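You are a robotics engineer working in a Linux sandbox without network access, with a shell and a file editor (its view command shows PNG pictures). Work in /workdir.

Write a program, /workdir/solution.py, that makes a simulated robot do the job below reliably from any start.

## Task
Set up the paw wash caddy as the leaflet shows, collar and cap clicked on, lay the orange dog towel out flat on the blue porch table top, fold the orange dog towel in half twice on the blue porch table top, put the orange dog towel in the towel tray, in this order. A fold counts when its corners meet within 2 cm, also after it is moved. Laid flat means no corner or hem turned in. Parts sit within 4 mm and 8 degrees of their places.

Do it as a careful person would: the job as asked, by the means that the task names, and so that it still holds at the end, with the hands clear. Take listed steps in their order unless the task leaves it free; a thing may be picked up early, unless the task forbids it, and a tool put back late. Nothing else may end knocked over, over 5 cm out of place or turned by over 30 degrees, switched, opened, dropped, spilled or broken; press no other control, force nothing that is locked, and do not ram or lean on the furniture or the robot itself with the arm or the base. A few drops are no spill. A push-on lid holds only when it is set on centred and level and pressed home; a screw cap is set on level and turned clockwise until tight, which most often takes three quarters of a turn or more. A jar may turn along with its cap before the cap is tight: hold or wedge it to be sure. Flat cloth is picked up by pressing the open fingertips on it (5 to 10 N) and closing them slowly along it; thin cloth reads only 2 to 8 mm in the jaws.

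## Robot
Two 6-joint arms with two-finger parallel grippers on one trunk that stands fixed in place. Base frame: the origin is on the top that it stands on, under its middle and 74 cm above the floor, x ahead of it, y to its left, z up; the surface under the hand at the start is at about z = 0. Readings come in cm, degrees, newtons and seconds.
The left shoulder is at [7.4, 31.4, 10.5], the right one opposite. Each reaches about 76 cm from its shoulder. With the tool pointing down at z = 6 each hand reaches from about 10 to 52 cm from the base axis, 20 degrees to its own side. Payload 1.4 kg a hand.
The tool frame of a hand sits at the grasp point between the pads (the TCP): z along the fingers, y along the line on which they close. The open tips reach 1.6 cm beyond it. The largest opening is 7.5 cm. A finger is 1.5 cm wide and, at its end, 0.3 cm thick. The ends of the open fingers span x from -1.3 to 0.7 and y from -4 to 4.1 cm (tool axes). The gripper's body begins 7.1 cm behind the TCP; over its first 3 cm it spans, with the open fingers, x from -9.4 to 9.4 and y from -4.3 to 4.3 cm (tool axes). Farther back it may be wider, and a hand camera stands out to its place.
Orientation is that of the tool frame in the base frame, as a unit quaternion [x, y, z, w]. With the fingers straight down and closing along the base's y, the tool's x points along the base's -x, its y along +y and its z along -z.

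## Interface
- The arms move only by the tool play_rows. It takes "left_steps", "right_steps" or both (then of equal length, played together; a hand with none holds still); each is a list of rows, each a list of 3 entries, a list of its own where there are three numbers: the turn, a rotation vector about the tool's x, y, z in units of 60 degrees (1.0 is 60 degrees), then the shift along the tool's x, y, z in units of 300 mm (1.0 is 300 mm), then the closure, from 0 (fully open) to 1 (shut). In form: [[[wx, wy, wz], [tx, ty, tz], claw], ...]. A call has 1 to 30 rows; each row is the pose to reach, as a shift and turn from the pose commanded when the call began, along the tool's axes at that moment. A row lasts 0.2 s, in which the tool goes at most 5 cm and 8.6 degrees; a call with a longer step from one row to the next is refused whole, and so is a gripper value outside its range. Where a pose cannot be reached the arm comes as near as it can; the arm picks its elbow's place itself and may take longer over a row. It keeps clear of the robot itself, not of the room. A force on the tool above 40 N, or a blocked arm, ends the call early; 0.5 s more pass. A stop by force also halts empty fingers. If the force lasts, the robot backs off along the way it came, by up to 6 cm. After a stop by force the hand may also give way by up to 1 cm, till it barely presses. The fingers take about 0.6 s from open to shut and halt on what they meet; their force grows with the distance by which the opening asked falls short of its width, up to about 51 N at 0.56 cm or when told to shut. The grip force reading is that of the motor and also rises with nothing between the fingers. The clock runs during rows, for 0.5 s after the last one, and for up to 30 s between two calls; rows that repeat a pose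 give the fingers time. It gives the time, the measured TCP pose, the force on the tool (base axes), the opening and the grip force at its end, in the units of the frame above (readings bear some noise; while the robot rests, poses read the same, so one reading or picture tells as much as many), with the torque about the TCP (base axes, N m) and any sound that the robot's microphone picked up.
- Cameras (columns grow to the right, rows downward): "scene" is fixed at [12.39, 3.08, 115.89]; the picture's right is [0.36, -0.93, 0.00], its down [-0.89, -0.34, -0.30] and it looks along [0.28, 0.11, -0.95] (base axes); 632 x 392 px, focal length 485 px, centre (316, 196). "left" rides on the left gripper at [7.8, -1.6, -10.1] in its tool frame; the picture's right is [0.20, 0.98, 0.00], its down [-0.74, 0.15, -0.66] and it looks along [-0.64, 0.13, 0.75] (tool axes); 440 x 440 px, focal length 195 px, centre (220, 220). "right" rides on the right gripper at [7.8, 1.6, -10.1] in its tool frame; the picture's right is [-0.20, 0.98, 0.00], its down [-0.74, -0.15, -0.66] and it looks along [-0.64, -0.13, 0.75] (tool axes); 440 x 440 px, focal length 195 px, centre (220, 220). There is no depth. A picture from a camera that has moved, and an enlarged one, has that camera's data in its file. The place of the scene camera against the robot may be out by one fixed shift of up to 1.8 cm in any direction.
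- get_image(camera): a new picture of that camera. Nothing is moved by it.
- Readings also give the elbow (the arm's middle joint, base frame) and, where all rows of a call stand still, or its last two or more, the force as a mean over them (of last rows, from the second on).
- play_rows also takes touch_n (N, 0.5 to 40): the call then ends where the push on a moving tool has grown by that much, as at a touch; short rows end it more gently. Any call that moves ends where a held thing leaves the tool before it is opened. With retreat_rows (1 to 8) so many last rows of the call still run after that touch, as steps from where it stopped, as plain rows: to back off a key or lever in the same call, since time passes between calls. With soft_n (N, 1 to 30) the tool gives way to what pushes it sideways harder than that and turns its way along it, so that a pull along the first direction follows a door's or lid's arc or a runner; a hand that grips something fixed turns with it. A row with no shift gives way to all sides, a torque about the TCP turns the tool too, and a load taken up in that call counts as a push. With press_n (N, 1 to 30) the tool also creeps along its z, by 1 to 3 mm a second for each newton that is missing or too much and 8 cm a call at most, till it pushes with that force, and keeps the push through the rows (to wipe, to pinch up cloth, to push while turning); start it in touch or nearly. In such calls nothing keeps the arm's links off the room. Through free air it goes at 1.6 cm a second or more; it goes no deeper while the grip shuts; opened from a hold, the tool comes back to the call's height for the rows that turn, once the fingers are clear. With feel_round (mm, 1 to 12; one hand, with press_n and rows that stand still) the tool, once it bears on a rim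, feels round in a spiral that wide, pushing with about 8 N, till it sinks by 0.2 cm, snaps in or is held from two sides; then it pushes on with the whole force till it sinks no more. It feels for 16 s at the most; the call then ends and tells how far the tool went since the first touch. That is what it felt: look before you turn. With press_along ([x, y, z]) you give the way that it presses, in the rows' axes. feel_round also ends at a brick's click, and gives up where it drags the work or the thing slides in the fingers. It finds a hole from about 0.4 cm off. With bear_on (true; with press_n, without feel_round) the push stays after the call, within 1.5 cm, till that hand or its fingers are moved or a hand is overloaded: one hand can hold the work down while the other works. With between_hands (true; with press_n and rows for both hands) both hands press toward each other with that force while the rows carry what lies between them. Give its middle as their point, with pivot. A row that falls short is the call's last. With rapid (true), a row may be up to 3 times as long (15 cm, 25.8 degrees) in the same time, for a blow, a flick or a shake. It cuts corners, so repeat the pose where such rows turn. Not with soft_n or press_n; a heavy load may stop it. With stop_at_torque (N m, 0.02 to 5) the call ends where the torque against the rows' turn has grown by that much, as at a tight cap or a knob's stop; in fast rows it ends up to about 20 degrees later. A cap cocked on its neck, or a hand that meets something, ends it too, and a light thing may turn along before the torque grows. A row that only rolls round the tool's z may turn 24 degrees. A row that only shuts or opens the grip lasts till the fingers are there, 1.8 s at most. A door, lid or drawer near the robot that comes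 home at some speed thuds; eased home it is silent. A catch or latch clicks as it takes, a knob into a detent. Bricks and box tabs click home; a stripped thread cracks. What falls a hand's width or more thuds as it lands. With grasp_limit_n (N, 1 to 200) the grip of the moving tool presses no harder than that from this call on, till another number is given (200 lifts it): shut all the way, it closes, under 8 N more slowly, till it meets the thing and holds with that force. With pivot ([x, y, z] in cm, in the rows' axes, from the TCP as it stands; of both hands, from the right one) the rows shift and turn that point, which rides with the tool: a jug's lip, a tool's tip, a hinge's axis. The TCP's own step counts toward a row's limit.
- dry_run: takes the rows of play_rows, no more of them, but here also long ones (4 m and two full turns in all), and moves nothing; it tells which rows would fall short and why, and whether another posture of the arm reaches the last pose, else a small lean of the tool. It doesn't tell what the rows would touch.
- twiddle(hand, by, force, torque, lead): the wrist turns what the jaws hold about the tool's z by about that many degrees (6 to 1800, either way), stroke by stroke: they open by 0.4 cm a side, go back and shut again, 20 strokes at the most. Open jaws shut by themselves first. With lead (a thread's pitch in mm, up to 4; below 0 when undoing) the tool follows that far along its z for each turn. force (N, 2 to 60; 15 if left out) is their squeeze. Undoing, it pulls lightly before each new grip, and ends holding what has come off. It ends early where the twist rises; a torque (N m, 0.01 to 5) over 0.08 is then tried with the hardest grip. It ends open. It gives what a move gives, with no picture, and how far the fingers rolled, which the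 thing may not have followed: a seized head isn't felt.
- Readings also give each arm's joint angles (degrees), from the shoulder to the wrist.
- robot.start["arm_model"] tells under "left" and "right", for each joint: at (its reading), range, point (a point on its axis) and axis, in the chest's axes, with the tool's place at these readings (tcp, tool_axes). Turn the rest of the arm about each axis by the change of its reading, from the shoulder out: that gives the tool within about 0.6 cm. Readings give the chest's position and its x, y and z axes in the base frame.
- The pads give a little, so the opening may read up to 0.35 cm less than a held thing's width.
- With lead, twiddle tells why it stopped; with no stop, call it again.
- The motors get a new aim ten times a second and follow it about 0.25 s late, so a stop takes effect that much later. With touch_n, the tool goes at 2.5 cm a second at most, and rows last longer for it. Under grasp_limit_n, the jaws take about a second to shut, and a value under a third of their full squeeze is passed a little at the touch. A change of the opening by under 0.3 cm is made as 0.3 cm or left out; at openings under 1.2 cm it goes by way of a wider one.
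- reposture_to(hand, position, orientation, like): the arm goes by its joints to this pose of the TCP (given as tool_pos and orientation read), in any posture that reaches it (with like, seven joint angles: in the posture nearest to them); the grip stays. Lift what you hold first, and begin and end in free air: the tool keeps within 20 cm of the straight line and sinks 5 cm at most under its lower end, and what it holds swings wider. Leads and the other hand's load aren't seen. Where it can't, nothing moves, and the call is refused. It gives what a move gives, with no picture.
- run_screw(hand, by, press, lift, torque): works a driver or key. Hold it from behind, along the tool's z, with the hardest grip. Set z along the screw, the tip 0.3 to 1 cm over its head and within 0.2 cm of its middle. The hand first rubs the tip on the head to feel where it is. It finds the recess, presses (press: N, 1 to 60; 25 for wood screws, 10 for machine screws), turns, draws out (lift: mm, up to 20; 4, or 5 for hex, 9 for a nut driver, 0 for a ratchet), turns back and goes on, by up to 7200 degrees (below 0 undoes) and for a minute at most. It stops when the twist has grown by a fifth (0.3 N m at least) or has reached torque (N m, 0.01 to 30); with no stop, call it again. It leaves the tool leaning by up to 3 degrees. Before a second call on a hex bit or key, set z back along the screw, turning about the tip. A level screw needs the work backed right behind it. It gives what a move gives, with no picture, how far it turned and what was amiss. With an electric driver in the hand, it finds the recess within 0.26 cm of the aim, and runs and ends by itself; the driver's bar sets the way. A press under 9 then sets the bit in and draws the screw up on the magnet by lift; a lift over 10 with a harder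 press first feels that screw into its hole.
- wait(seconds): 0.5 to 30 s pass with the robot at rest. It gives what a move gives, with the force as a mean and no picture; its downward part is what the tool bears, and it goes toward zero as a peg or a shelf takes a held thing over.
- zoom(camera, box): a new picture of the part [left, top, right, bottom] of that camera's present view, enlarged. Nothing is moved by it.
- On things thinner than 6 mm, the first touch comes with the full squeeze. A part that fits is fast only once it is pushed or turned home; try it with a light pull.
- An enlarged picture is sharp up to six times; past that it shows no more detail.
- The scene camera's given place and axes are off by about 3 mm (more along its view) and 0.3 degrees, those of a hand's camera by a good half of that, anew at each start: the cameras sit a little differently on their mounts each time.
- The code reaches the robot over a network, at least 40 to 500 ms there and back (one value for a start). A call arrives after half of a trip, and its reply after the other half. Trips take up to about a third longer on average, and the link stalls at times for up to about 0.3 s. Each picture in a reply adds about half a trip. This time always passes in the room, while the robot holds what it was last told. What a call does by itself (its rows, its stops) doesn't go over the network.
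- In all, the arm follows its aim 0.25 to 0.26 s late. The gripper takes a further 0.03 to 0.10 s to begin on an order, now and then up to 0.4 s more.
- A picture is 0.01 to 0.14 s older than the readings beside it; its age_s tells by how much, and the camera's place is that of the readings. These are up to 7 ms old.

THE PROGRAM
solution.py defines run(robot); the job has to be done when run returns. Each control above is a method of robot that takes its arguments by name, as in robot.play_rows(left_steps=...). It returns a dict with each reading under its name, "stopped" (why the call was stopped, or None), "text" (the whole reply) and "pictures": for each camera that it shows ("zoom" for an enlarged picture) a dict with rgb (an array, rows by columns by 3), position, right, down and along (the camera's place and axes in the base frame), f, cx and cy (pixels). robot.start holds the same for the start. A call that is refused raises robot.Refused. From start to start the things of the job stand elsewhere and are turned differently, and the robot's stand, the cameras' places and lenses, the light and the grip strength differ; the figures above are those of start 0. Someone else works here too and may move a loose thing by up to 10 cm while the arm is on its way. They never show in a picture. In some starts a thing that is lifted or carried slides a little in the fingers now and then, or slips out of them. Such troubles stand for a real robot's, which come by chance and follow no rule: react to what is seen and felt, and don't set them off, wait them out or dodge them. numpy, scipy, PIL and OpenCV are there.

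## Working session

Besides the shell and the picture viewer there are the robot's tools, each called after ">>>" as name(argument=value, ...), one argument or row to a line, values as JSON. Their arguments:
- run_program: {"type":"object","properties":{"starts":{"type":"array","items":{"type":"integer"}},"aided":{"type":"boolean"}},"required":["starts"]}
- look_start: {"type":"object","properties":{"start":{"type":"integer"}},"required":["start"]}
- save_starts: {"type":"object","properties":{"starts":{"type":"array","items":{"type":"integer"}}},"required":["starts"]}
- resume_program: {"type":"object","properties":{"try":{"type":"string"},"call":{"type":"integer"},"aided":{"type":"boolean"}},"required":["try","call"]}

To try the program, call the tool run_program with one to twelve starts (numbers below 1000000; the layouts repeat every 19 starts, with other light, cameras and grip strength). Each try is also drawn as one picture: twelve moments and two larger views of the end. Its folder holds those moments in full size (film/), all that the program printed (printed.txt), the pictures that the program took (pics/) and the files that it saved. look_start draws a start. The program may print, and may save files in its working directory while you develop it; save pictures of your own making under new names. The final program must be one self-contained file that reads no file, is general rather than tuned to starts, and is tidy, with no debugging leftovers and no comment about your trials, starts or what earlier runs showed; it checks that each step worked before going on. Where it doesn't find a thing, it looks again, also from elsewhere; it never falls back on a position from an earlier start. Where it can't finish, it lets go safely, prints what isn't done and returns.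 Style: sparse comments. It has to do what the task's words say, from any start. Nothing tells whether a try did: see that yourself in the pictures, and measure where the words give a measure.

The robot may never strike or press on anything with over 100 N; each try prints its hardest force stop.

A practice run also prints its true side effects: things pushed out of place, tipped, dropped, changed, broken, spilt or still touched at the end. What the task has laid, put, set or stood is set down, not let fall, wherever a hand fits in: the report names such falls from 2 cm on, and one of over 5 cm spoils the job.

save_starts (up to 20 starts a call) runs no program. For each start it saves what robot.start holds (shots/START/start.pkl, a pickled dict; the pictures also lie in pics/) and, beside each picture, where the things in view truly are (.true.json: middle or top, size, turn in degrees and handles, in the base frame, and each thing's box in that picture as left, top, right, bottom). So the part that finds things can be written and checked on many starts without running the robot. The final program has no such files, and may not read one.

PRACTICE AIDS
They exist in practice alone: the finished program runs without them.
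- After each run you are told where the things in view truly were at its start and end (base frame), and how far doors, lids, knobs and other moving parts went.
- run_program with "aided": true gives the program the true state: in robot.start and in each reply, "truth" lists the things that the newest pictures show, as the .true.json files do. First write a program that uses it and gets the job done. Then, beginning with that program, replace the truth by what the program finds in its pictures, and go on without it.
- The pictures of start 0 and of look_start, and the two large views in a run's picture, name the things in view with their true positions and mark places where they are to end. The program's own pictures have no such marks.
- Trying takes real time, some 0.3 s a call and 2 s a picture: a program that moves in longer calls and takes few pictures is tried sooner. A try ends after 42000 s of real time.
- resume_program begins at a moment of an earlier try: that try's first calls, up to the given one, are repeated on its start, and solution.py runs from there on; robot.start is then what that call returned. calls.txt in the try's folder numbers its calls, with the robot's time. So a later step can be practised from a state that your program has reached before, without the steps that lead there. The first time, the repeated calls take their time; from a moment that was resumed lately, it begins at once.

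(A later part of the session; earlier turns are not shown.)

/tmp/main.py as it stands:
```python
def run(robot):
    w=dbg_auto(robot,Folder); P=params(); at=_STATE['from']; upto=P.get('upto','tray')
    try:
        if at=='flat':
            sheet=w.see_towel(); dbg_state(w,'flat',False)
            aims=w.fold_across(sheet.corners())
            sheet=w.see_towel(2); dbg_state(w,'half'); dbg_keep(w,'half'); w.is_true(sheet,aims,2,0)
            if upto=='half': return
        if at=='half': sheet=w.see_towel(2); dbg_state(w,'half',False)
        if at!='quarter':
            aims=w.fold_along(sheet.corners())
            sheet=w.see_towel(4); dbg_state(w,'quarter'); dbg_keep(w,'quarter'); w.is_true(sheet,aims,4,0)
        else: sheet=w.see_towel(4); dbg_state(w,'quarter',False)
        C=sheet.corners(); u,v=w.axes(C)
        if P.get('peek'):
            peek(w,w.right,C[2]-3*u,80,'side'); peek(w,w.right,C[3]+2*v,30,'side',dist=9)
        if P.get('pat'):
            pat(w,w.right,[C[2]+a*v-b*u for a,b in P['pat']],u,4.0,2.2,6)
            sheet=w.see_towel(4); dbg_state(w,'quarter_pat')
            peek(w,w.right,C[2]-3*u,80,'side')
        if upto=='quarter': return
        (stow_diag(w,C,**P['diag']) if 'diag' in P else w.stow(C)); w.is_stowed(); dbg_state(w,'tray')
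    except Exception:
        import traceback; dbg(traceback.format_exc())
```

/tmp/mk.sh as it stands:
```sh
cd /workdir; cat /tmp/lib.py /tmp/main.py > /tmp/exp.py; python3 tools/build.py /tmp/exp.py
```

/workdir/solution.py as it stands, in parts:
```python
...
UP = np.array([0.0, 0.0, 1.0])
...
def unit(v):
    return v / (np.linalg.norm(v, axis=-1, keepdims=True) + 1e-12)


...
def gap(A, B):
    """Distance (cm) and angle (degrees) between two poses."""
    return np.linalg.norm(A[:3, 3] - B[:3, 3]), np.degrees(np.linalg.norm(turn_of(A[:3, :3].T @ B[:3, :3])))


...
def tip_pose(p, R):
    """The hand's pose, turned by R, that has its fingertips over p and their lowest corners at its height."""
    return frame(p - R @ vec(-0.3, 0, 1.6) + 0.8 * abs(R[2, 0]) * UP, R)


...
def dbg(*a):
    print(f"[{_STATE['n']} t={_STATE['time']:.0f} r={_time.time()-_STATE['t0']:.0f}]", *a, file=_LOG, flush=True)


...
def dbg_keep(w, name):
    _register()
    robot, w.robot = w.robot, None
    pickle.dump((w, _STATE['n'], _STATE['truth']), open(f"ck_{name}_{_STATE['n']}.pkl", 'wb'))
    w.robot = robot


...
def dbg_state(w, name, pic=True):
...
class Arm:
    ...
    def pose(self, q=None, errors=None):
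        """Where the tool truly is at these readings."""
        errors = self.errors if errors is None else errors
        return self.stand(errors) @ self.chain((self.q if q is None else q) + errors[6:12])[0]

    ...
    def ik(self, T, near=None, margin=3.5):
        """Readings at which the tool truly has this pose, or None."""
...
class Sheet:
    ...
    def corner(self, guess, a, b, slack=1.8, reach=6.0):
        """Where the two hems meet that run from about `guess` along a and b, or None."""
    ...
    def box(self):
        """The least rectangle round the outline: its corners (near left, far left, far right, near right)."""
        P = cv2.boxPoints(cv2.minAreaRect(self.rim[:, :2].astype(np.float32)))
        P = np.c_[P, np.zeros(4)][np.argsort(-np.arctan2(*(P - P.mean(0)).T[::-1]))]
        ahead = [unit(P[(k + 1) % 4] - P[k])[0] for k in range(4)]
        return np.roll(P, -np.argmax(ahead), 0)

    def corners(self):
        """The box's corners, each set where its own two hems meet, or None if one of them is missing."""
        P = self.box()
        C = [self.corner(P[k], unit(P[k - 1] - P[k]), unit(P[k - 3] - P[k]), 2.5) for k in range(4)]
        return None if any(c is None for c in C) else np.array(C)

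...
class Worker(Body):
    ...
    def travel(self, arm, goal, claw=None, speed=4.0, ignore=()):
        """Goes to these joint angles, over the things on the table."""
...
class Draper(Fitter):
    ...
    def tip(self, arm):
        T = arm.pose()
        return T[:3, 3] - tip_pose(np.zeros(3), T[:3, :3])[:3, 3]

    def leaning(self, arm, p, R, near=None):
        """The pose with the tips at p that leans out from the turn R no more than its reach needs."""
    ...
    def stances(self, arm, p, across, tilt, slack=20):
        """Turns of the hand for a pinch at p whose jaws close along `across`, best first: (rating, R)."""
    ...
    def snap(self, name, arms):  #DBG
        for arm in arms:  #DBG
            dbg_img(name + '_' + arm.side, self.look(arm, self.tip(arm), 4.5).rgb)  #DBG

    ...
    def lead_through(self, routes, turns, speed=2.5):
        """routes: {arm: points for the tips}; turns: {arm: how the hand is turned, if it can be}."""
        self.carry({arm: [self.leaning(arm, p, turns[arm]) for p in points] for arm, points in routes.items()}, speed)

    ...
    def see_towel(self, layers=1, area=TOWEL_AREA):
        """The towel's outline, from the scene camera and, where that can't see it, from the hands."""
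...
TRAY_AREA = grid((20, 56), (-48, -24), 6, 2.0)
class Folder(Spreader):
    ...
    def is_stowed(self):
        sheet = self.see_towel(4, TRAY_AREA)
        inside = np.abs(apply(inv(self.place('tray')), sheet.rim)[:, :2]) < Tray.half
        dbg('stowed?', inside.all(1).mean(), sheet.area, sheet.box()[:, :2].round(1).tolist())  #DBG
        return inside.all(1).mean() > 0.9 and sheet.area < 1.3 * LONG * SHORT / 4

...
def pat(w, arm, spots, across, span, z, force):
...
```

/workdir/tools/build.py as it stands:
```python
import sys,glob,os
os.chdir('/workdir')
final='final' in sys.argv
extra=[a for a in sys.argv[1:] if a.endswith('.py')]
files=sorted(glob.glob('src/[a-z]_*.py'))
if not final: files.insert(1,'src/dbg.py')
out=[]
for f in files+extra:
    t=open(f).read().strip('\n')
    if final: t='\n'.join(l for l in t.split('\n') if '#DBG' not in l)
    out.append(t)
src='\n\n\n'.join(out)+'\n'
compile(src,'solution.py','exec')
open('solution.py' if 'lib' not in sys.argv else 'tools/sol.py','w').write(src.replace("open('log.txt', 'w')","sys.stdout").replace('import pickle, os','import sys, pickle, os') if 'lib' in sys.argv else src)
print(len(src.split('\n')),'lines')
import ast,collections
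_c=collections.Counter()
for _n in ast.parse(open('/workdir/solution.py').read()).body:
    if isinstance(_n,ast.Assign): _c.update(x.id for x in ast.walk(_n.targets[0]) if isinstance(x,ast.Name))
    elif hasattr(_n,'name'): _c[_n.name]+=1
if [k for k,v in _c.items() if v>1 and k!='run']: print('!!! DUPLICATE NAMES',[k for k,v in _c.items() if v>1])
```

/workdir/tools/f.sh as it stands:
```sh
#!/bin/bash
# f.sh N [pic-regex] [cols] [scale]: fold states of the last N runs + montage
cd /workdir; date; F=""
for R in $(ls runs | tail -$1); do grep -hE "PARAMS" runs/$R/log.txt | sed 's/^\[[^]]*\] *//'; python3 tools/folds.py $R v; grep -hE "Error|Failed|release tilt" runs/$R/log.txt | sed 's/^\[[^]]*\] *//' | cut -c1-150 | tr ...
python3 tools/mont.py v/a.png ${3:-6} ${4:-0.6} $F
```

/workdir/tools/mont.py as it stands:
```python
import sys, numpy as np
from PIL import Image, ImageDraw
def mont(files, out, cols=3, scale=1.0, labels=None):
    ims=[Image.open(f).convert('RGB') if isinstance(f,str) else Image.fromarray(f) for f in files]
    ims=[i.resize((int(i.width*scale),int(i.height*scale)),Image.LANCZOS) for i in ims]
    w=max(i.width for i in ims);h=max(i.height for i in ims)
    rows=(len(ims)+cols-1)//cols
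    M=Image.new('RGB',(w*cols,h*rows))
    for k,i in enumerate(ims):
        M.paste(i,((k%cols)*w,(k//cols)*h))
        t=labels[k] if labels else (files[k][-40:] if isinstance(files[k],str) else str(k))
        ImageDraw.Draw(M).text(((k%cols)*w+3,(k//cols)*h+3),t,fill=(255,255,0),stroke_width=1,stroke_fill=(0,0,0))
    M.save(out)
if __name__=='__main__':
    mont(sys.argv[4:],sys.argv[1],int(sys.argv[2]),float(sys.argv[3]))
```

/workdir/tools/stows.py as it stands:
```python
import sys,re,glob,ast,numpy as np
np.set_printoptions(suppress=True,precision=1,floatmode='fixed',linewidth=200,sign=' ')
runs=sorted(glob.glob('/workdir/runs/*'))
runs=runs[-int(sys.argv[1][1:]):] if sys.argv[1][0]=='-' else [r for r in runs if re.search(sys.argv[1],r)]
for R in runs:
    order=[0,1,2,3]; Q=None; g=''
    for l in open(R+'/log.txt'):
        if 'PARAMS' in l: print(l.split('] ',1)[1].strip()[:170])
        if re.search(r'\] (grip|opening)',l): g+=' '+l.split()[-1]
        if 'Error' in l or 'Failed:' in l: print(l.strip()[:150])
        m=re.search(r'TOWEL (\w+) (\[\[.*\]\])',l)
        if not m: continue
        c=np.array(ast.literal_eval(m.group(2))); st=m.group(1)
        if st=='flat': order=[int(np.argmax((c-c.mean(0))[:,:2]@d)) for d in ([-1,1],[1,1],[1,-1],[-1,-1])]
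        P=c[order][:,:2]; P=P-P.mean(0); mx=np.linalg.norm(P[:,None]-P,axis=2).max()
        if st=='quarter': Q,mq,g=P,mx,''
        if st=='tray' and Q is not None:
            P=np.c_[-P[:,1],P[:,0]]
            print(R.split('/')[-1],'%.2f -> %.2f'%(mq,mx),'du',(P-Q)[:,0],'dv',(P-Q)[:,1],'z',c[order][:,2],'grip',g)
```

View /workdir/v/a.png

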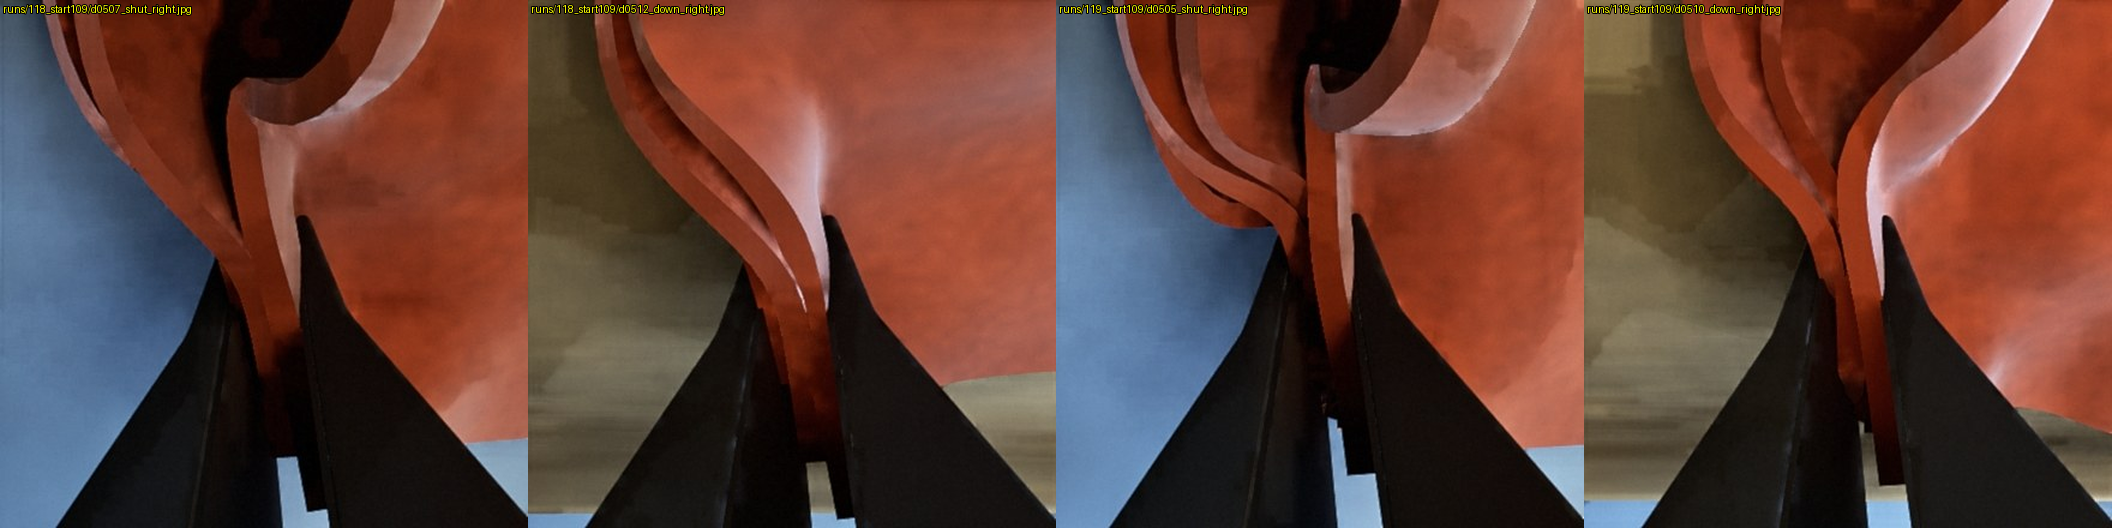

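```bash
cd /workdir && python3 tools/stows.py -25 | cut -c1-210; grep -l "def stow_top\|def pleat" runs/1*/solution.py runs/09*/solution.py | head
```

```text
PARAMS {'peek': 1}
095_start109 1.43 -> 1.84 du [-0.3  0.7 -0.1 -0.2] dv [-0.3 -0.8  1.0 -0.1] z [ 1.7  2.5  0.7  0.7] grip  0.9 0.9 0.88
PARAMS {'peek': 1, 'scoop2': (3.0, 4.2, 8, 10, 0.33), 'stroke2': [(0.75, 1), (0.3, 1), (-0.05, -5), (-0.4, -12), (-0.75, -17), (-1.1, -19), (-1.5, -17), (-9, -12), (-9, -
<run_path>.Failed: play_rows was refused: row 1 steps farther than a row can; nothing moved
PARAMS {'scoop4': (5.7, 7.0, 11, 10, 0.8), 'stroke4': [(0.7, 1), (0.15, 0), (-0.4, -4), (-1.0, -9), (-1.7, -12), (-2.4, -12), (-3.1, -8), (-3.9, -2), (-4.7, 4), (-9, 8), 
097_start109 1.43 -> 2.19 du [-0.2  0.4  0.0 -0.3] dv [-0.4 -1.1  1.4  0.0] z [ 1.3  2.3  0.7  0.7] grip  0.9 0.82 0.82
PARAMS {'scoop2': (3.0, 4.2, 8, 10, 0.33), 'stroke2': [(0.75, 1), (0.3, 1), (-0.05, -5), (-0.4, -12), (-0.75, -17), (-1.1, -19), (-1.5, -17), (-9, -12), (-9, -6)]}
098_start109 1.81 -> 2.22 du [ 0.0  1.1 -0.8 -0.2] dv [-0.4 -0.6  1.3 -0.3] z [ 1.5  2.8  0.7  0.7] grip  0.88 0.85 0.85
PARAMS {'x': 1}
099_start109 2.10 -> 2.64 du [ 0.1  0.6  0.1 -0.6] dv [ 0.1 -0.8  1.0 -0.2] z [ 1.4  2.0  0.7  0.7] grip  0.9 0.88 0.85
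PARAMS {'scoop2': (3.0, 4.2, 8, 10, 0.33), 'stroke2': [(0.75, 1), (0.3, 1), (-0.05, -5), (-0.4, -12), (-0.75, -17), (-1.1, -19), (-1.5, -17), (-9, -12), (-9, -6)]}
100_start109 1.84 -> 3.88 du [ 0.1  1.1 -1.4  0.3] dv [-0.8 -1.0  1.9 -0.0] z [ 1.9  3.2  0.7  1.3] grip  1.02 1.0 0.95
PARAMS {'pleat': (3.5, 1.5, 7.4, 10, -1, 4)}
101_start109 1.84 -> 2.39 du [-0.0  0.5 -0.6  0.2] dv [-0.1 -0.2 -0.0  0.4] z [ 1.1  2.6  1.0  1.2] grip  1.9 1.88 1.43
PARAMS {'scoop4': (4.4, 5.7, 14, 10, 0.7), 'stroke4': [(0.7, 1), (0.2, 0), (-0.2, -6), (-0.55, -13), (-0.9, -18), (-1.3, -20), (-1.8, -17), (-2.4, -11), (-3.0, -4), (-9, 
<run_path>.Failed: the right hand cannot reach the towel
PARAMS {'INSETS': {1: 3.4, 2: 4.5, 4: 7}}
103_start109 1.84 -> 1.72 du [-0.2  0.2  0.1 -0.2] dv [-0.4 -0.8  1.1  0.2] z [ 1.2  2.3  0.7  1.1] grip  1.27 1.25 1.2
PARAMS {'x': 1}
104_start109 1.81 -> 2.22 du [-0.4  0.3  0.2 -0.3] dv [-0.8 -1.0  1.8  0.1] z [ 1.1  2.7  0.7  0.7] grip  1.2 1.15 1.15
PARAMS {'x': 1}
105_start109 1.43 -> 2.30 du [-0.1  0.8 -0.6 -0.0] dv [ 0.2  0.3 -1.4  0.8] z [ 1.8  2.5  0.7  1.3] grip  1.15 1.1 1.07
PARAMS {'x': 1}
106_start109 0.92 -> 1.61 du [-0.3  0.6 -0.2 -0.1] dv [-0.3  0.1  0.4 -0.1] z [ 1.8  2.3  0.7  1.2] grip  1.25 1.25 1.2
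PARAMS {'pleat': (7, 2.0, 7.4, 12, -1, 3), 'high': 16, 'run': 4, 'into': [(3, 11), (1, 6), (0, 2.4)]}
107_start109 0.92 -> 2.80 du [ 0.5  1.2 -1.6 -0.2] dv [-0.3  0.0  0.7 -0.5] z [ 1.9  2.0  0.7  1.8] grip  1.3 1.27 1.12
PARAMS {'pleat': (7, 2.0, 7.4, 12, -1, 3), 'high': 16, 'run': 4, 'into': [(3, 11), (1, 6), (0, 2.4)], 'flatten': 4}
108_start109 0.92 -> 5.02 du [ 0.7  1.4 -2.1  0.1] dv [ 0.7  1.1 -1.9  0.1] z [ 1.9  2.1  0.7  1.3] grip  1.2 1.18 1.02
PARAMS {'pleat': (9, 2.8, 7.4, 12, -1, 3), 'high': 16, 'run': 4, 'into': [(3, 11), (1, 6), (0, 2.4)]}
<run_path>.Failed: the right hand cannot reach [33.  9.  9.]
PARAMS {'x': 1}
110_start109 0.92 -> 1.90 du [-0.1  0.8 -0.5 -0.2] dv [-0.3 -0.2  1.1 -0.5] z [ 1.5  2.3  0.7  1.0] grip  0.88 0.85 0.8
PARAMS {'x': 1}
111_start109 1.43 -> 1.80 du [-0.1  0.9 -0.4 -0.4] dv [-0.4 -0.2  0.9 -0.2] z [ 1.7  2.5  0.7  0.7] grip  0.85 0.85 0.82
PARAMS {'x': 1}
112_start109 1.81 -> 2.83 du [-0.2  1.0 -0.6 -0.3] dv [ 0.2  0.2  0.0 -0.4] z [ 1.8  2.7  0.7  1.4] grip  1.1 1.05 1.02
PARAMS {'x': 1}
113_start109 1.84 -> 4.18 du [ 0.1  1.1 -1.1 -0.2] dv [ 0.4  0.6 -0.7 -0.3] z [ 0.8  1.3  0.7  1.1] grip  1.05 1.05 1.02
PARAMS {'x': 1}
114_start109 0.92 -> 2.69 du [ 0.1  1.1 -0.8 -0.6] dv [ 0.5  0.4 -0.4 -0.6] z [ 1.8  2.1  0.8  1.4] grip  0.88 0.82 0.82
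PARAMS {'x': 1}
115_start109 1.43 -> 4.52 du [ 0.8  1.9 -1.4 -1.4] dv [ 0.8  1.2 -0.9 -1.3] z [ 0.7  1.8  0.8  1.4] grip  0.82 0.8 0.8
PARAMS {'x': 1}
116_start109 1.81 -> 3.00 du [ 0.3  0.9 -0.8 -0.4] dv [ 0.5  0.2 -0.2 -0.6] z [ 1.6  2.9  0.7  1.6] grip  0.85 0.82 0.82
PARAMS {'x': 1}
117_start109 1.84 -> 3.75 du [ 0.4  0.8 -0.5 -0.8] dv [ 1.1  0.2 -0.5 -0.8] z [ 1.0  1.9  0.8  1.8] grip  0.85 0.8 0.8
PARAMS {'scoop4': (5.5, 6.8, 12, 10, 0.6), 'stroke4': [(0.7, 1), (0.15, 1), (-0.35, -3), (-0.8, -9), (-1.3, -13), (-2.0, -13), (-2.7, -8), (-3.5, -2), (-4.3, 4), (-9, 8),
118_start109 0.92 -> 2.50 du [ 0.3  1.2 -1.3 -0.2] dv [-0.1 -0.2  0.4 -0.2] z [ 1.8  1.7  0.7  1.2] grip  0.85 0.85 0.82
PARAMS {'scoop4': (5.5, 6.8, 12, 10, 0.6), 'stroke4': [(0.7, 1), (0.15, 1), (-0.35, -3), (-0.8, -9), (-1.3, -13), (-2.0, -13), (-2.7, -8), (-3.5, -2), (-4.3, 4), (-9, 8),
119_start109 1.43 -> 1.58 du [ 0.0  1.0 -0.8 -0.3] dv [-0.9 -0.9  1.1  0.7] z [ 1.1  2.5  0.7  0.8] grip  0.82 0.82 0.8
```

```bash
cd /workdir && cat >> /tmp/lib.py <<'EOF'
def jog(w, arm, c, inward, along, inset=2.2, push=2.2, tilt=6, z=0.55):
    p = c * [1, 1, 0] + inset * along
    R = w.stances(arm, p, -inward, tilt, 0)[0][1]
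    start = p - 1.3 * inward
    if arm.pose()[2, 3] > 14 or gap(arm.pose(), tip_pose(start, R))[1] > 20:
        w.travel(arm, arm.ik(w.leaning(arm, start + 8 * UP, R)), 1)
    w.lead_through({arm: [start + 6 * UP, start + z * UP]}, {arm: R}, 1.5)
    dbg('jog from', w.tip(arm) - p, arm.force)
    w.lead_through({arm: [p + (push - 0.3) * inward + z * UP]}, {arm: R}, 0.5)
    dbg('jog to', w.tip(arm) - p, arm.force)
    w.snap('jog', [arm]); dbg_state(w, 'tray_pushed', False)
    w.lead_through({arm: [p - 0.5 * inward + (z + 0.3) * UP, p - 0.8 * inward + 8 * UP]}, {arm: R}, 1.5)
    w.snap('jogged', [arm]); dbg_state(w, 'tray_jogged', False)


def tray_corner(w):
    sheet = w.see_towel(4, TRAY_AREA)
    P = sheet.box()
    k = np.argmin(P[:, 0] + P[:, 1])
    a, b = sorted((unit(P[k - 1] - P[k]), unit(P[k - 3] - P[k])), key=lambda d: -d[0])
    c = sheet.corner(P[k], a, b, 2.5)
    dbg('tray corner', P[k], c, a, b)
    return (P[k] if c is None else c), a, b


EOF
python3 - <<'EOF'
s=open('/tmp/main.py').read()
s=s.replace("""        if at=='flat':""","""        if at=='tray':
            return after(w,P)
        if at=='flat':""")
s=s.replace("dbg_state(w,'tray')\n","dbg_state(w,'tray'); dbg_keep(w,'tray'); after(w,P)\n")
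s+='''

def after(w,P):
    if 'jog' in P:
        c,a,b=tray_corner(w)
        jog(w,w.right,c,b,a,**P['jog'])
        jog(w,w.right,c,a,b,**P['jog'])
        w.is_stowed(); dbg_state(w,'tray_end')
'''
open('/tmp/main.py','w').write(s)
EOF
sh /tmp/mk.sh
DR="scoop4=(5.5,6.8,12,10,0.6), stroke4=[(0.7,1),(0.15,1),(-0.35,-3),(-0.8,-9),(-1.3,-13),(-2.0,-13),(-2.7,-8),(-3.5,-2),(-4.3,4),(-9,8),(-9,8)]"
cat > /tmp/queue.txt <<EOF
$DR, diag=dict(), jog=dict()
$DR, diag=dict(tray_tilt=-15), jog=dict()
EOF
python3 -c "import ast;ast.parse(open('solution.py').read())"; cat /tmp/main.py | head -12
```

```text
2824 lines

def run(robot):
    w=dbg_auto(robot,Folder); P=params(); at=_STATE['from']; upto=P.get('upto','tray')
    try:
        if at=='tray':
            return after(w,P)
        if at=='flat':
            sheet=w.see_towel(); dbg_state(w,'flat',False)
            aims=w.fold_across(sheet.corners())
            sheet=w.see_towel(2); dbg_state(w,'half'); dbg_keep(w,'half'); w.is_true(sheet,aims,2,0)
            if upto=='half': return
        if at=='half': sheet=w.see_towel(2); dbg_state(w,'half',False)
```

>>> resume_program(
  try="106_start109",
  call=495,
  aided=true,
)

```text
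start 109: the program ran to its end; ended at 882 s after 56 calls; force stops 0; side effects: none; picture: runs/120_start109/film.png
truly, at the start (base frame, cm): paw washer middle [35.6, 12.6, 4.1], turned 131.0 degrees; paw soap middle [24.9, 20.2, 5.0], turned 24.0 degrees; paw balm stick middle [31.7, 34.7, 3.8], turned 56.0 degrees; mud brush middle [27.9, 42.5, 3.5], turned 9.0 degrees; bristle liner middle [31.2, 25.2, 4.5], turned -180.0 degrees; splash collar middle [38.6, 48.0, 1.4], turned 14.0 degrees; balm cap middle [36.8, 21.0, 1.1], turned -3.0 degrees; orange dog towel middle [40.8, -1.5, 2.4], its own corners [[45.6, -3.1, 0.3], [50.4, 7.3, 0.3], [44.4, 0.3, 6.7], [34.9, -17.8, 2.0]], 24% lying open; blue porch table top top [57.5, 0.0, 0.0], turned -180.0 degrees; tray top [40.0, -35.0, 0.4], turned -90.0 degrees; towel tray middle [40.0, -35.0, 1.5], turned -90.0 degrees; paw wash caddy middle [50.0, 29.5, 1.5], turned -90.0 degrees
truly, at the end (base frame, cm): paw washer middle [53.4, 32.8, 4.6], turned 156.0 degrees; paw soap middle [54.5, 25.2, 5.5], turned 16.0 degrees; paw balm stick middle [46.2, 25.1, 4.3], turned 41.0 degrees; mud brush middle [45.6, 32.6, 4.0], turned -27.0 degrees; bristle liner middle [53.4, 32.8, 5.4], turned 176.0 degrees; splash collar middle [53.4, 32.8, 8.9], turned 29.0 degrees; balm cap middle [46.2, 25.1, 7.5], turned 7.0 degrees; orange dog towel middle [41.8, -32.1, 2.1], its own corners [[34.2, -40.9, 1.8], [35.1, -42.0, 1.6], [34.6, -39.8, 0.7], [34.0, -40.8, 1.2]], 25% lying open; blue porch table top top [57.5, 0.0, 0.0], turned -180.0 degrees; tray top [41.8, -34.4, 0.4], turned -86.0 degrees; paw wash caddy middle [50.3, 29.5, 1.5], turned -89.0 degrees; towel tray middle [41.8, -34.4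, 1.5], turned -86.0 degrees
```

>>> resume_program(
  try="100_start109",
  call=494,
  aided=true,
)

```text
start 109: the program ran to its end; ended at 873 s after 56 calls; force stops 0; side effects: none; picture: runs/121_start109/film.png
truly, at the start (base frame, cm): paw washer middle [35.6, 12.6, 4.1], turned 131.0 degrees; paw soap middle [24.9, 20.2, 5.0], turned 24.0 degrees; paw balm stick middle [31.7, 34.7, 3.8], turned 56.0 degrees; mud brush middle [27.9, 42.5, 3.5], turned 9.0 degrees; bristle liner middle [31.2, 25.2, 4.5], turned -180.0 degrees; splash collar middle [38.6, 48.0, 1.4], turned 14.0 degrees; balm cap middle [36.8, 21.0, 1.1], turned -3.0 degrees; orange dog towel middle [40.8, -1.5, 2.4], its own corners [[45.6, -3.1, 0.3], [50.4, 7.3, 0.3], [44.4, 0.3, 6.7], [34.9, -17.8, 2.0]], 24% lying open; blue porch table top top [57.5, 0.0, 0.0], turned -180.0 degrees; tray top [40.0, -35.0, 0.4], turned -90.0 degrees; towel tray middle [40.0, -35.0, 1.5], turned -90.0 degrees; paw wash caddy middle [50.0, 29.5, 1.5], turned -90.0 degrees
truly, at the end (base frame, cm): paw washer middle [53.4, 32.8, 4.6], turned 156.0 degrees; paw soap middle [54.5, 25.2, 5.5], turned 16.0 degrees; paw balm stick middle [46.2, 25.1, 4.3], turned 41.0 degrees; mud brush middle [45.6, 32.6, 4.0], turned -27.0 degrees; bristle liner middle [53.4, 32.8, 5.4], turned 176.0 degrees; splash collar middle [53.4, 32.8, 8.9], turned 29.0 degrees; balm cap middle [46.2, 25.1, 7.5], turned 7.0 degrees; orange dog towel middle [43.6, -33.0, 1.8], its own corners [[35.4, -41.4, 0.8], [36.2, -41.2, 2.1], [36.0, -39.4, 0.7], [34.8, -39.9, 1.3]], 27% lying open; blue porch table top top [57.5, 0.0, 0.0], turned -180.0 degrees; tray top [43.0, -35.0, 0.4], turned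 -86.0 degrees; paw wash caddy middle [50.3, 29.5, 1.5], turned -89.0 degrees; towel tray middle [43.0, -35.0, 1.5], turned -86.0 degrees
```

```bash
cd /workdir && python3 tools/stows.py -2; for r in $(ls runs | tail -2); do grep -A1 -E "TOWEL (tray|quarter)|jog|tray corner|Error|Failed" runs/$r/log.txt | grep -v '^--' | cut -c1-170; done; tools/f.sh 2 'jog|towel_tray' 6 0.7 >/dev/null
```

```text
PARAMS {'scoop4': (5.5, 6.8, 12, 10, 0.6), 'stroke4': [(0.7, 1), (0.15, 1), (-0.35, -3), (-0.8, -9), (-1.3, -13), (-2.0, -13), (-2.7, -8), (-3.5, -2), (-4.3, 4), (-9, 8),
120_start109 0.92 -> 2.41 du [ 0.3  1.1 -1.3 -0.2] dv [-0.1 -0.1  0.2 -0.1] z [ 1.8  1.8  0.7  1.2] grip  0.88 0.85 0.85
PARAMS {'scoop4': (5.5, 6.8, 12, 10, 0.6), 'stroke4': [(0.7, 1), (0.15, 1), (-0.35, -3), (-0.8, -9), (-1.3, -13), (-2.0, -13), (-2.7, -8), (-3.5, -2), (-4.3, 4), (-9, 8),
121_start109 1.84 -> 2.15 du [-0.0  0.4 -0.3  0.1] dv [-0.3 -0.7  1.0  0.0] z [ 0.9  2.4  0.7  1.3] grip  0.82 0.8 0.8
[495 t=0 r=1] PARAMS {'scoop4': (5.5, 6.8, 12, 10, 0.6), 'stroke4': [(0.7, 1), (0.15, 1), (-0.35, -3), (-0.8, -9), (-1.3, -13), (-2.0, -13), (-2.7, -8), (-3.5, -2), (-4.3
[495 t=0 r=1] travel left [30. 30. 22.] height None room 10.8 2.0
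[498 t=786 r=3] TOWEL quarter [[39.6, 0.2, 1.5], [39.5, 1.1, 2.1], [39.5, 0.5, 0.4], [39.3, 0.2, 0.9]] top 4.3
[498 t=786 r=3]    A-B [ 0.1 -0.9] D-C [-0.2 -0.3] B-C [0.  0.6] A-D [0.3 0. ] max 0.92
[523 t=838 r=140] TOWEL tray [[31.9, -41.6, 1.8], [32.7, -42.3, 1.8], [32.5, -39.9, 0.7], [31.9, -40.8, 1.2]] top 6.1
[523 t=838 r=140]    A-B [-0.8  0.7] D-C [-0.6 -0.9] B-C [ 0.2 -2.4] A-D [ 0.  -0.8] max 2.41
[530 t=847 r=148] tray corner [ 31.96 -42.99   0.  ] [ 32.67 -42.77   0.  ] [0.97 0.25 0.  ] [-0.25  0.97  0.  ]
[530 t=847 r=148] travel right [ 34.27 -43.84   9.66] height None room 5.1 2.0
[532 t=852 r=152] jog from [-0.25 -1.01  0.8 ] [-1.2 -0.5  5.6]
[533 t=854 r=157] jog to [-0.37  1.58  0.81] [ 1.1 -2.3  1.2]
[534 t=854 r=158] TOWEL tray_pushed [[31.9, -40.1, 1.8], [32.7, -40.2, 1.8], [32.4, -39.6, 0.7], [31.7, -40.4, 1.1]] top 6.1
[534 t=854 r=158]    A-B [-0.8  0.1] D-C [-0.7 -0.8] B-C [ 0.3 -0.6] A-D [0.2 0.3] max 1.06
[536 t=857 r=164] TOWEL tray_jogged [[32.0, -41.2, 1.8], [32.9, -42.4, 1.6], [32.6, -40.1, 0.7], [31.9, -41.0, 1.2]] top 6.1
[536 t=857 r=164]    A-B [-0.9  1.2] D-C [-0.7 -0.9] B-C [ 0.3 -2.3] A-D [ 0.1 -0.2] max 2.32
[538 t=863 r=169] jog from [-1.82 -0.04  0.69] [-1.1 -0.9  4.9]
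[539 t=866 r=174] jog to [1.33 0.48 0.7 ] [-3.7  0.1  3.3]
[540 t=866 r=175] TOWEL tray_pushed [[34.4, -40.9, 1.8], [35.3, -42.0, 1.7], [34.8, -39.8, 0.7], [34.2, -40.7, 1.3]] top 6.1
[540 t=866 r=175]    A-B [-0.9  1.1] D-C [-0.6 -0.9] B-C [ 0.5 -2.2] A-D [ 0.2 -0.2] max 2.26
[542 t=868 r=180] TOWEL tray_jogged [[34.2, -40.9, 1.8], [35.1, -42.0, 1.6], [34.6, -39.8, 0.7], [34.0, -40.8, 1.2]] top 6.1
[542 t=868 r=180]    A-B [-0.9  1.1] D-C [-0.6 -1. ] B-C [ 0.5 -2.2] A-D [ 0.2 -0.1] max 2.26
[551 t=882 r=191] TOWEL tray_end [[34.2, -40.9, 1.8], [35.1, -42.0, 1.6], [34.6, -39.8, 0.7], [34.0, -40.8, 1.2]] top 6.1
[551 t=882 r=191]    A-B [-0.9  1.1] D-C [-0.6 -1. ] B-C [ 0.5 -2.2] A-D [ 0.2 -0.1] max 2.26
[494 t=0 r=1] PARAMS {'scoop4': (5.5, 6.8, 12, 10, 0.6), 'stroke4': [(0.7, 1), (0.15, 1), (-0.35, -3), (-0.8, -9), (-1.3, -13), (-2.0, -13), (-2.7, -8), (-3.5, -2), (-4.3
[494 t=0 r=1] travel left [30. 30. 22.] height None room 10.8 2.0
[497 t=779 r=3] TOWEL quarter [[40.7, 2.4, 1.3], [39.9, 3.4, 2.0], [39.0, 1.9, 0.3], [39.2, 1.7, 1.0]] top 4.3
[497 t=779 r=3]    A-B [ 0.8 -1. ] D-C [ 0.2 -0.2] B-C [0.9 1.5] A-D [1.5 0.7] max 1.84
[522 t=827 r=134] TOWEL tray [[32.3, -41.3, 0.9], [32.9, -40.9, 2.4], [33.1, -39.3, 0.7], [31.9, -39.9, 1.3]] top 4.4
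[522 t=827 r=134]    A-B [-0.6 -0.4] D-C [-1.2 -0.6] B-C [-0.2 -1.6] A-D [ 0.4 -1.4] max 2.15
[529 t=836 r=142] tray corner [ 30.96 -41.68   0.  ] [ 32.08 -41.18   0.  ] [1.   0.06 0.  ] [-0.06  1.    0.  ]
[529 t=836 r=142] travel right [ 33.26 -42.53   9.61] height None room 4.7 2.0
[531 t=840 r=146] jog from [-0.16 -1.22  0.79] [-1.   0.1  4.4]
[532 t=842 r=151] jog to [-0.14  1.68  0.79] [ 0.9 -1.7 -0.3]
[533 t=842 r=152] TOWEL tray_pushed [[32.8, -38.7, 0.9], [33.4, -38.6, 2.5], [33.3, -38.4, 0.7], [32.5, -38.2, 1.9]] top 4.4
[533 t=842 r=152]    A-B [-0.6 -0.1] D-C [-0.8  0.2] B-C [ 0.1 -0.2] A-D [ 0.3 -0.5] max 0.98
[535 t=845 r=158] TOWEL tray_jogged [[32.5, -41.2, 0.8], [33.2, -41.1, 2.1], [33.2, -39.3, 0.7], [32.0, -39.7, 1.3]] top 4.3
[535 t=845 r=158]    A-B [-0.7 -0.1] D-C [-1.2 -0.4] B-C [ 0.  -1.8] A-D [ 0.5 -1.5] max 2.02
[537 t=853 r=163] jog from [-1.81 -0.07  0.76] [-1.3  0.1  5.1]
[538 t=855 r=169] jog to [ 1.37 -0.13  0.78] [-3.6 -1.4  4.6]
[539 t=855 r=170] TOWEL tray_pushed [[35.4, -41.4, 0.8], [36.1, -41.2, 2.1], [36.0, -39.4, 0.7], [34.8, -39.9, 1.3]] top 4.3
[539 t=855 r=170]    A-B [-0.7 -0.2] D-C [-1.2 -0.5] B-C [ 0.1 -1.8] A-D [ 0.6 -1.5] max 2.09
[541 t=858 r=173] TOWEL tray_jogged [[35.4, -41.4, 0.8], [36.2, -41.2, 2.1], [36.0, -39.4, 0.7], [34.8, -39.9, 1.3]] top 4.3
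[541 t=858 r=173]    A-B [-0.8 -0.2] D-C [-1.2 -0.5] B-C [ 0.2 -1.8] A-D [ 0.6 -1.5] max 2.09
[550 t=872 r=184] TOWEL tray_end [[35.4, -41.4, 0.8], [36.2, -41.2, 2.1], [36.0, -39.4, 0.7], [34.8, -39.9, 1.3]] top 4.3
[550 t=872 r=184]    A-B [-0.8 -0.2] D-C [-1.2 -0.5] B-C [ 0.2 -1.8] A-D [ 0.6 -1.5] max 2.09
```

View /workdir/v/a.png

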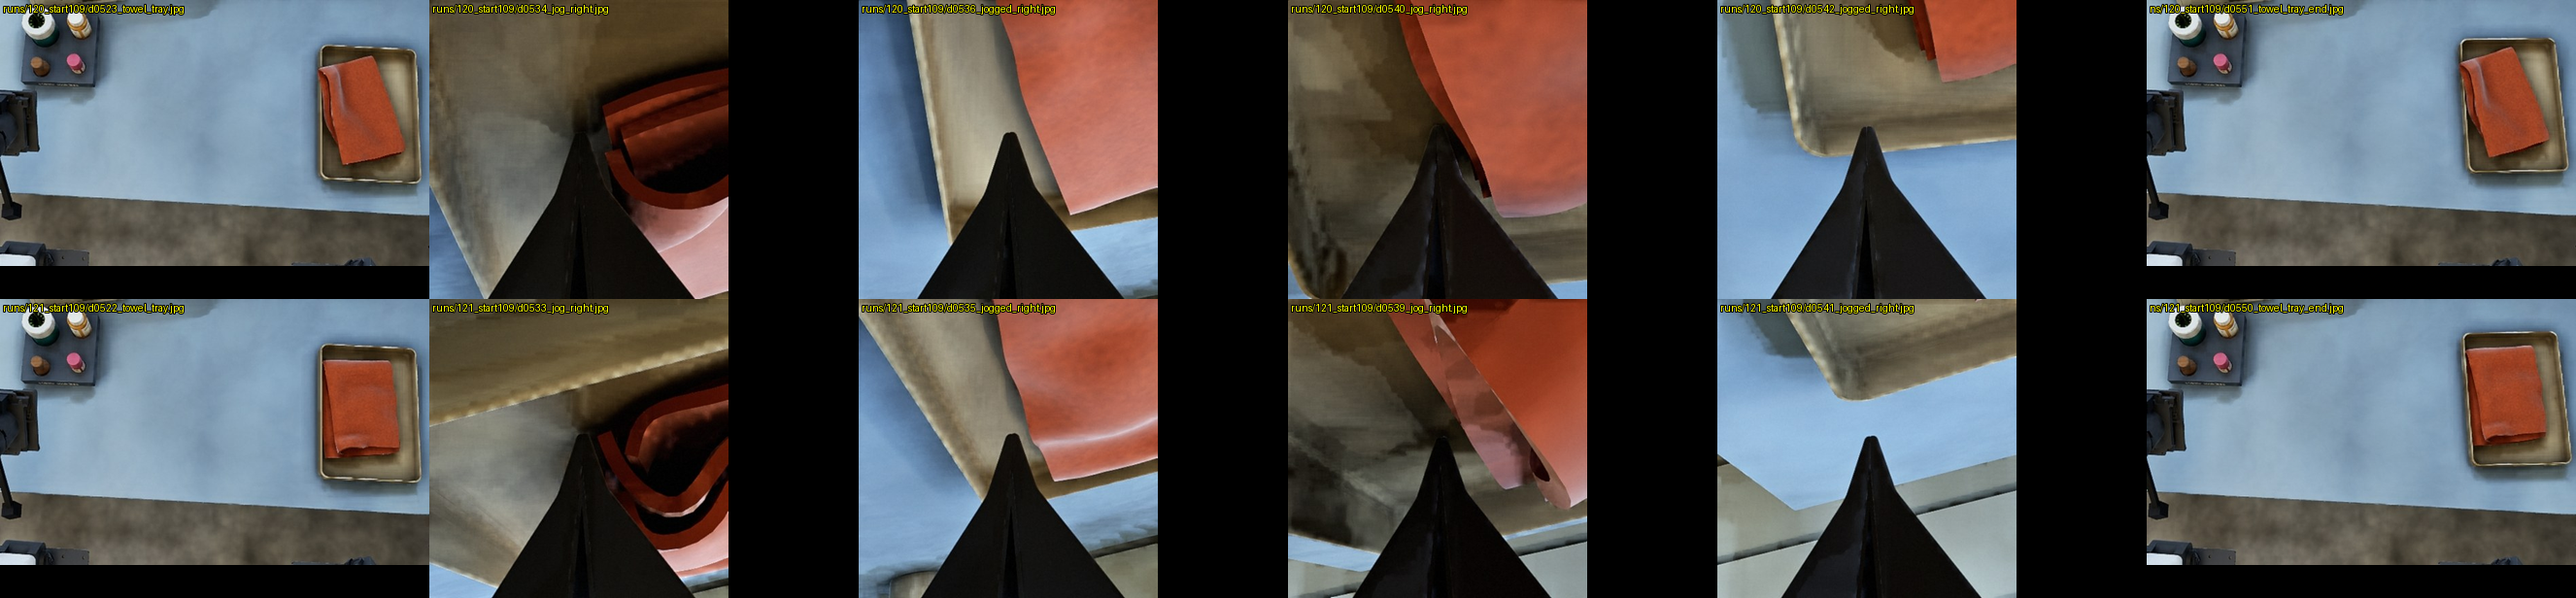

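```bash
cd /workdir && python3 - <<'EOF'
s=open('/tmp/main.py').read()
s=s.replace("""        if upto=='quarter': return""","""        if P.get('iron'):
            inset,spots,span,force=P['iron']
            for k in spots:
                pat(w,w.left,[C[0]+k*(C[1]-C[0])-inset*v],u,span,1.0,force)
                w.snap('ironed',[w.left]); dbg_state(w,'quarter_iron',False)
            sheet=w.see_towel(4); dbg_state(w,'quarter_ironed'); dbg_keep(w,'quarter'); C=sheet.corners()
        if upto=='quarter': return""")
open('/tmp/main.py','w').write(s)
EOF
sh /tmp/mk.sh
DR="scoop4=(5.5,6.8,12,10,0.6), stroke4=[(0.7,1),(0.15,1),(-0.35,-3),(-0.8,-9),(-1.3,-13),(-2.0,-13),(-2.7,-8),(-3.5,-2),(-4.3,4),(-9,8),(-9,8)]"
cat > /tmp/queue.txt <<EOF
$DR, diag=dict(), iron=(1.6,(0.5,0.25,0.75),3.4,14)
EOF
python3 -c "import ast;ast.parse(open('solution.py').read())"
```

```text
2830 lines
```

>>> resume_program(
  try="106_start109",
  call=495,
  aided=true,
)

```text
start 109: the program ran to its end; ended at 877 s after 53 calls; force stops 0; side effects: none; picture: runs/122_start109/film.png
truly, at the start (base frame, cm): paw washer middle [35.6, 12.6, 4.1], turned 131.0 degrees; paw soap middle [24.9, 20.2, 5.0], turned 24.0 degrees; paw balm stick middle [31.7, 34.7, 3.8], turned 56.0 degrees; mud brush middle [27.9, 42.5, 3.5], turned 9.0 degrees; bristle liner middle [31.2, 25.2, 4.5], turned -180.0 degrees; splash collar middle [38.6, 48.0, 1.4], turned 14.0 degrees; balm cap middle [36.8, 21.0, 1.1], turned -3.0 degrees; orange dog towel middle [40.8, -1.5, 2.4], its own corners [[45.6, -3.1, 0.3], [50.4, 7.3, 0.3], [44.4, 0.3, 6.7], [34.9, -17.8, 2.0]], 24% lying open; blue porch table top top [57.5, 0.0, 0.0], turned -180.0 degrees; tray top [40.0,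 -35.0, 0.4], turned -90.0 degrees; towel tray middle [40.0, -35.0, 1.5], turned -90.0 degrees; paw wash caddy middle [50.0, 29.5, 1.5], turned -90.0 degrees
truly, at the end (base frame, cm): paw washer middle [53.4, 32.8, 4.6], turned 156.0 degrees; paw soap middle [54.5, 25.2, 5.5], turned 16.0 degrees; paw balm stick middle [46.2, 25.1, 4.3], turned 41.0 degrees; mud brush middle [45.6, 32.6, 4.0], turned -27.0 degrees; bristle liner middle [53.4, 32.8, 5.4], turned 176.0 degrees; splash collar middle [53.4, 32.8, 8.9], turned 29.0 degrees; balm cap middle [46.2, 25.1, 7.5], turned 7.0 degrees; orange dog towel middle [40.1, -32.8, 2.0], its own corners [[31.5, -41.0, 1.8], [32.7, -42.1, 2.2], [32.0, -39.6, 0.7], [31.4, -40.2, 1.1]], 26% lying open; blue porch table top top [57.5, 0.0, 0.0], turned -180.0 degrees; tray top [40.0, -35.0, 0.4], turned -90.0 degrees; paw wash caddy middle [50.3, 29.5, 1.5], turned -89.0 degrees; towel tray middle [40.0, -35.0, 1.5], turned -90.0 degrees
```

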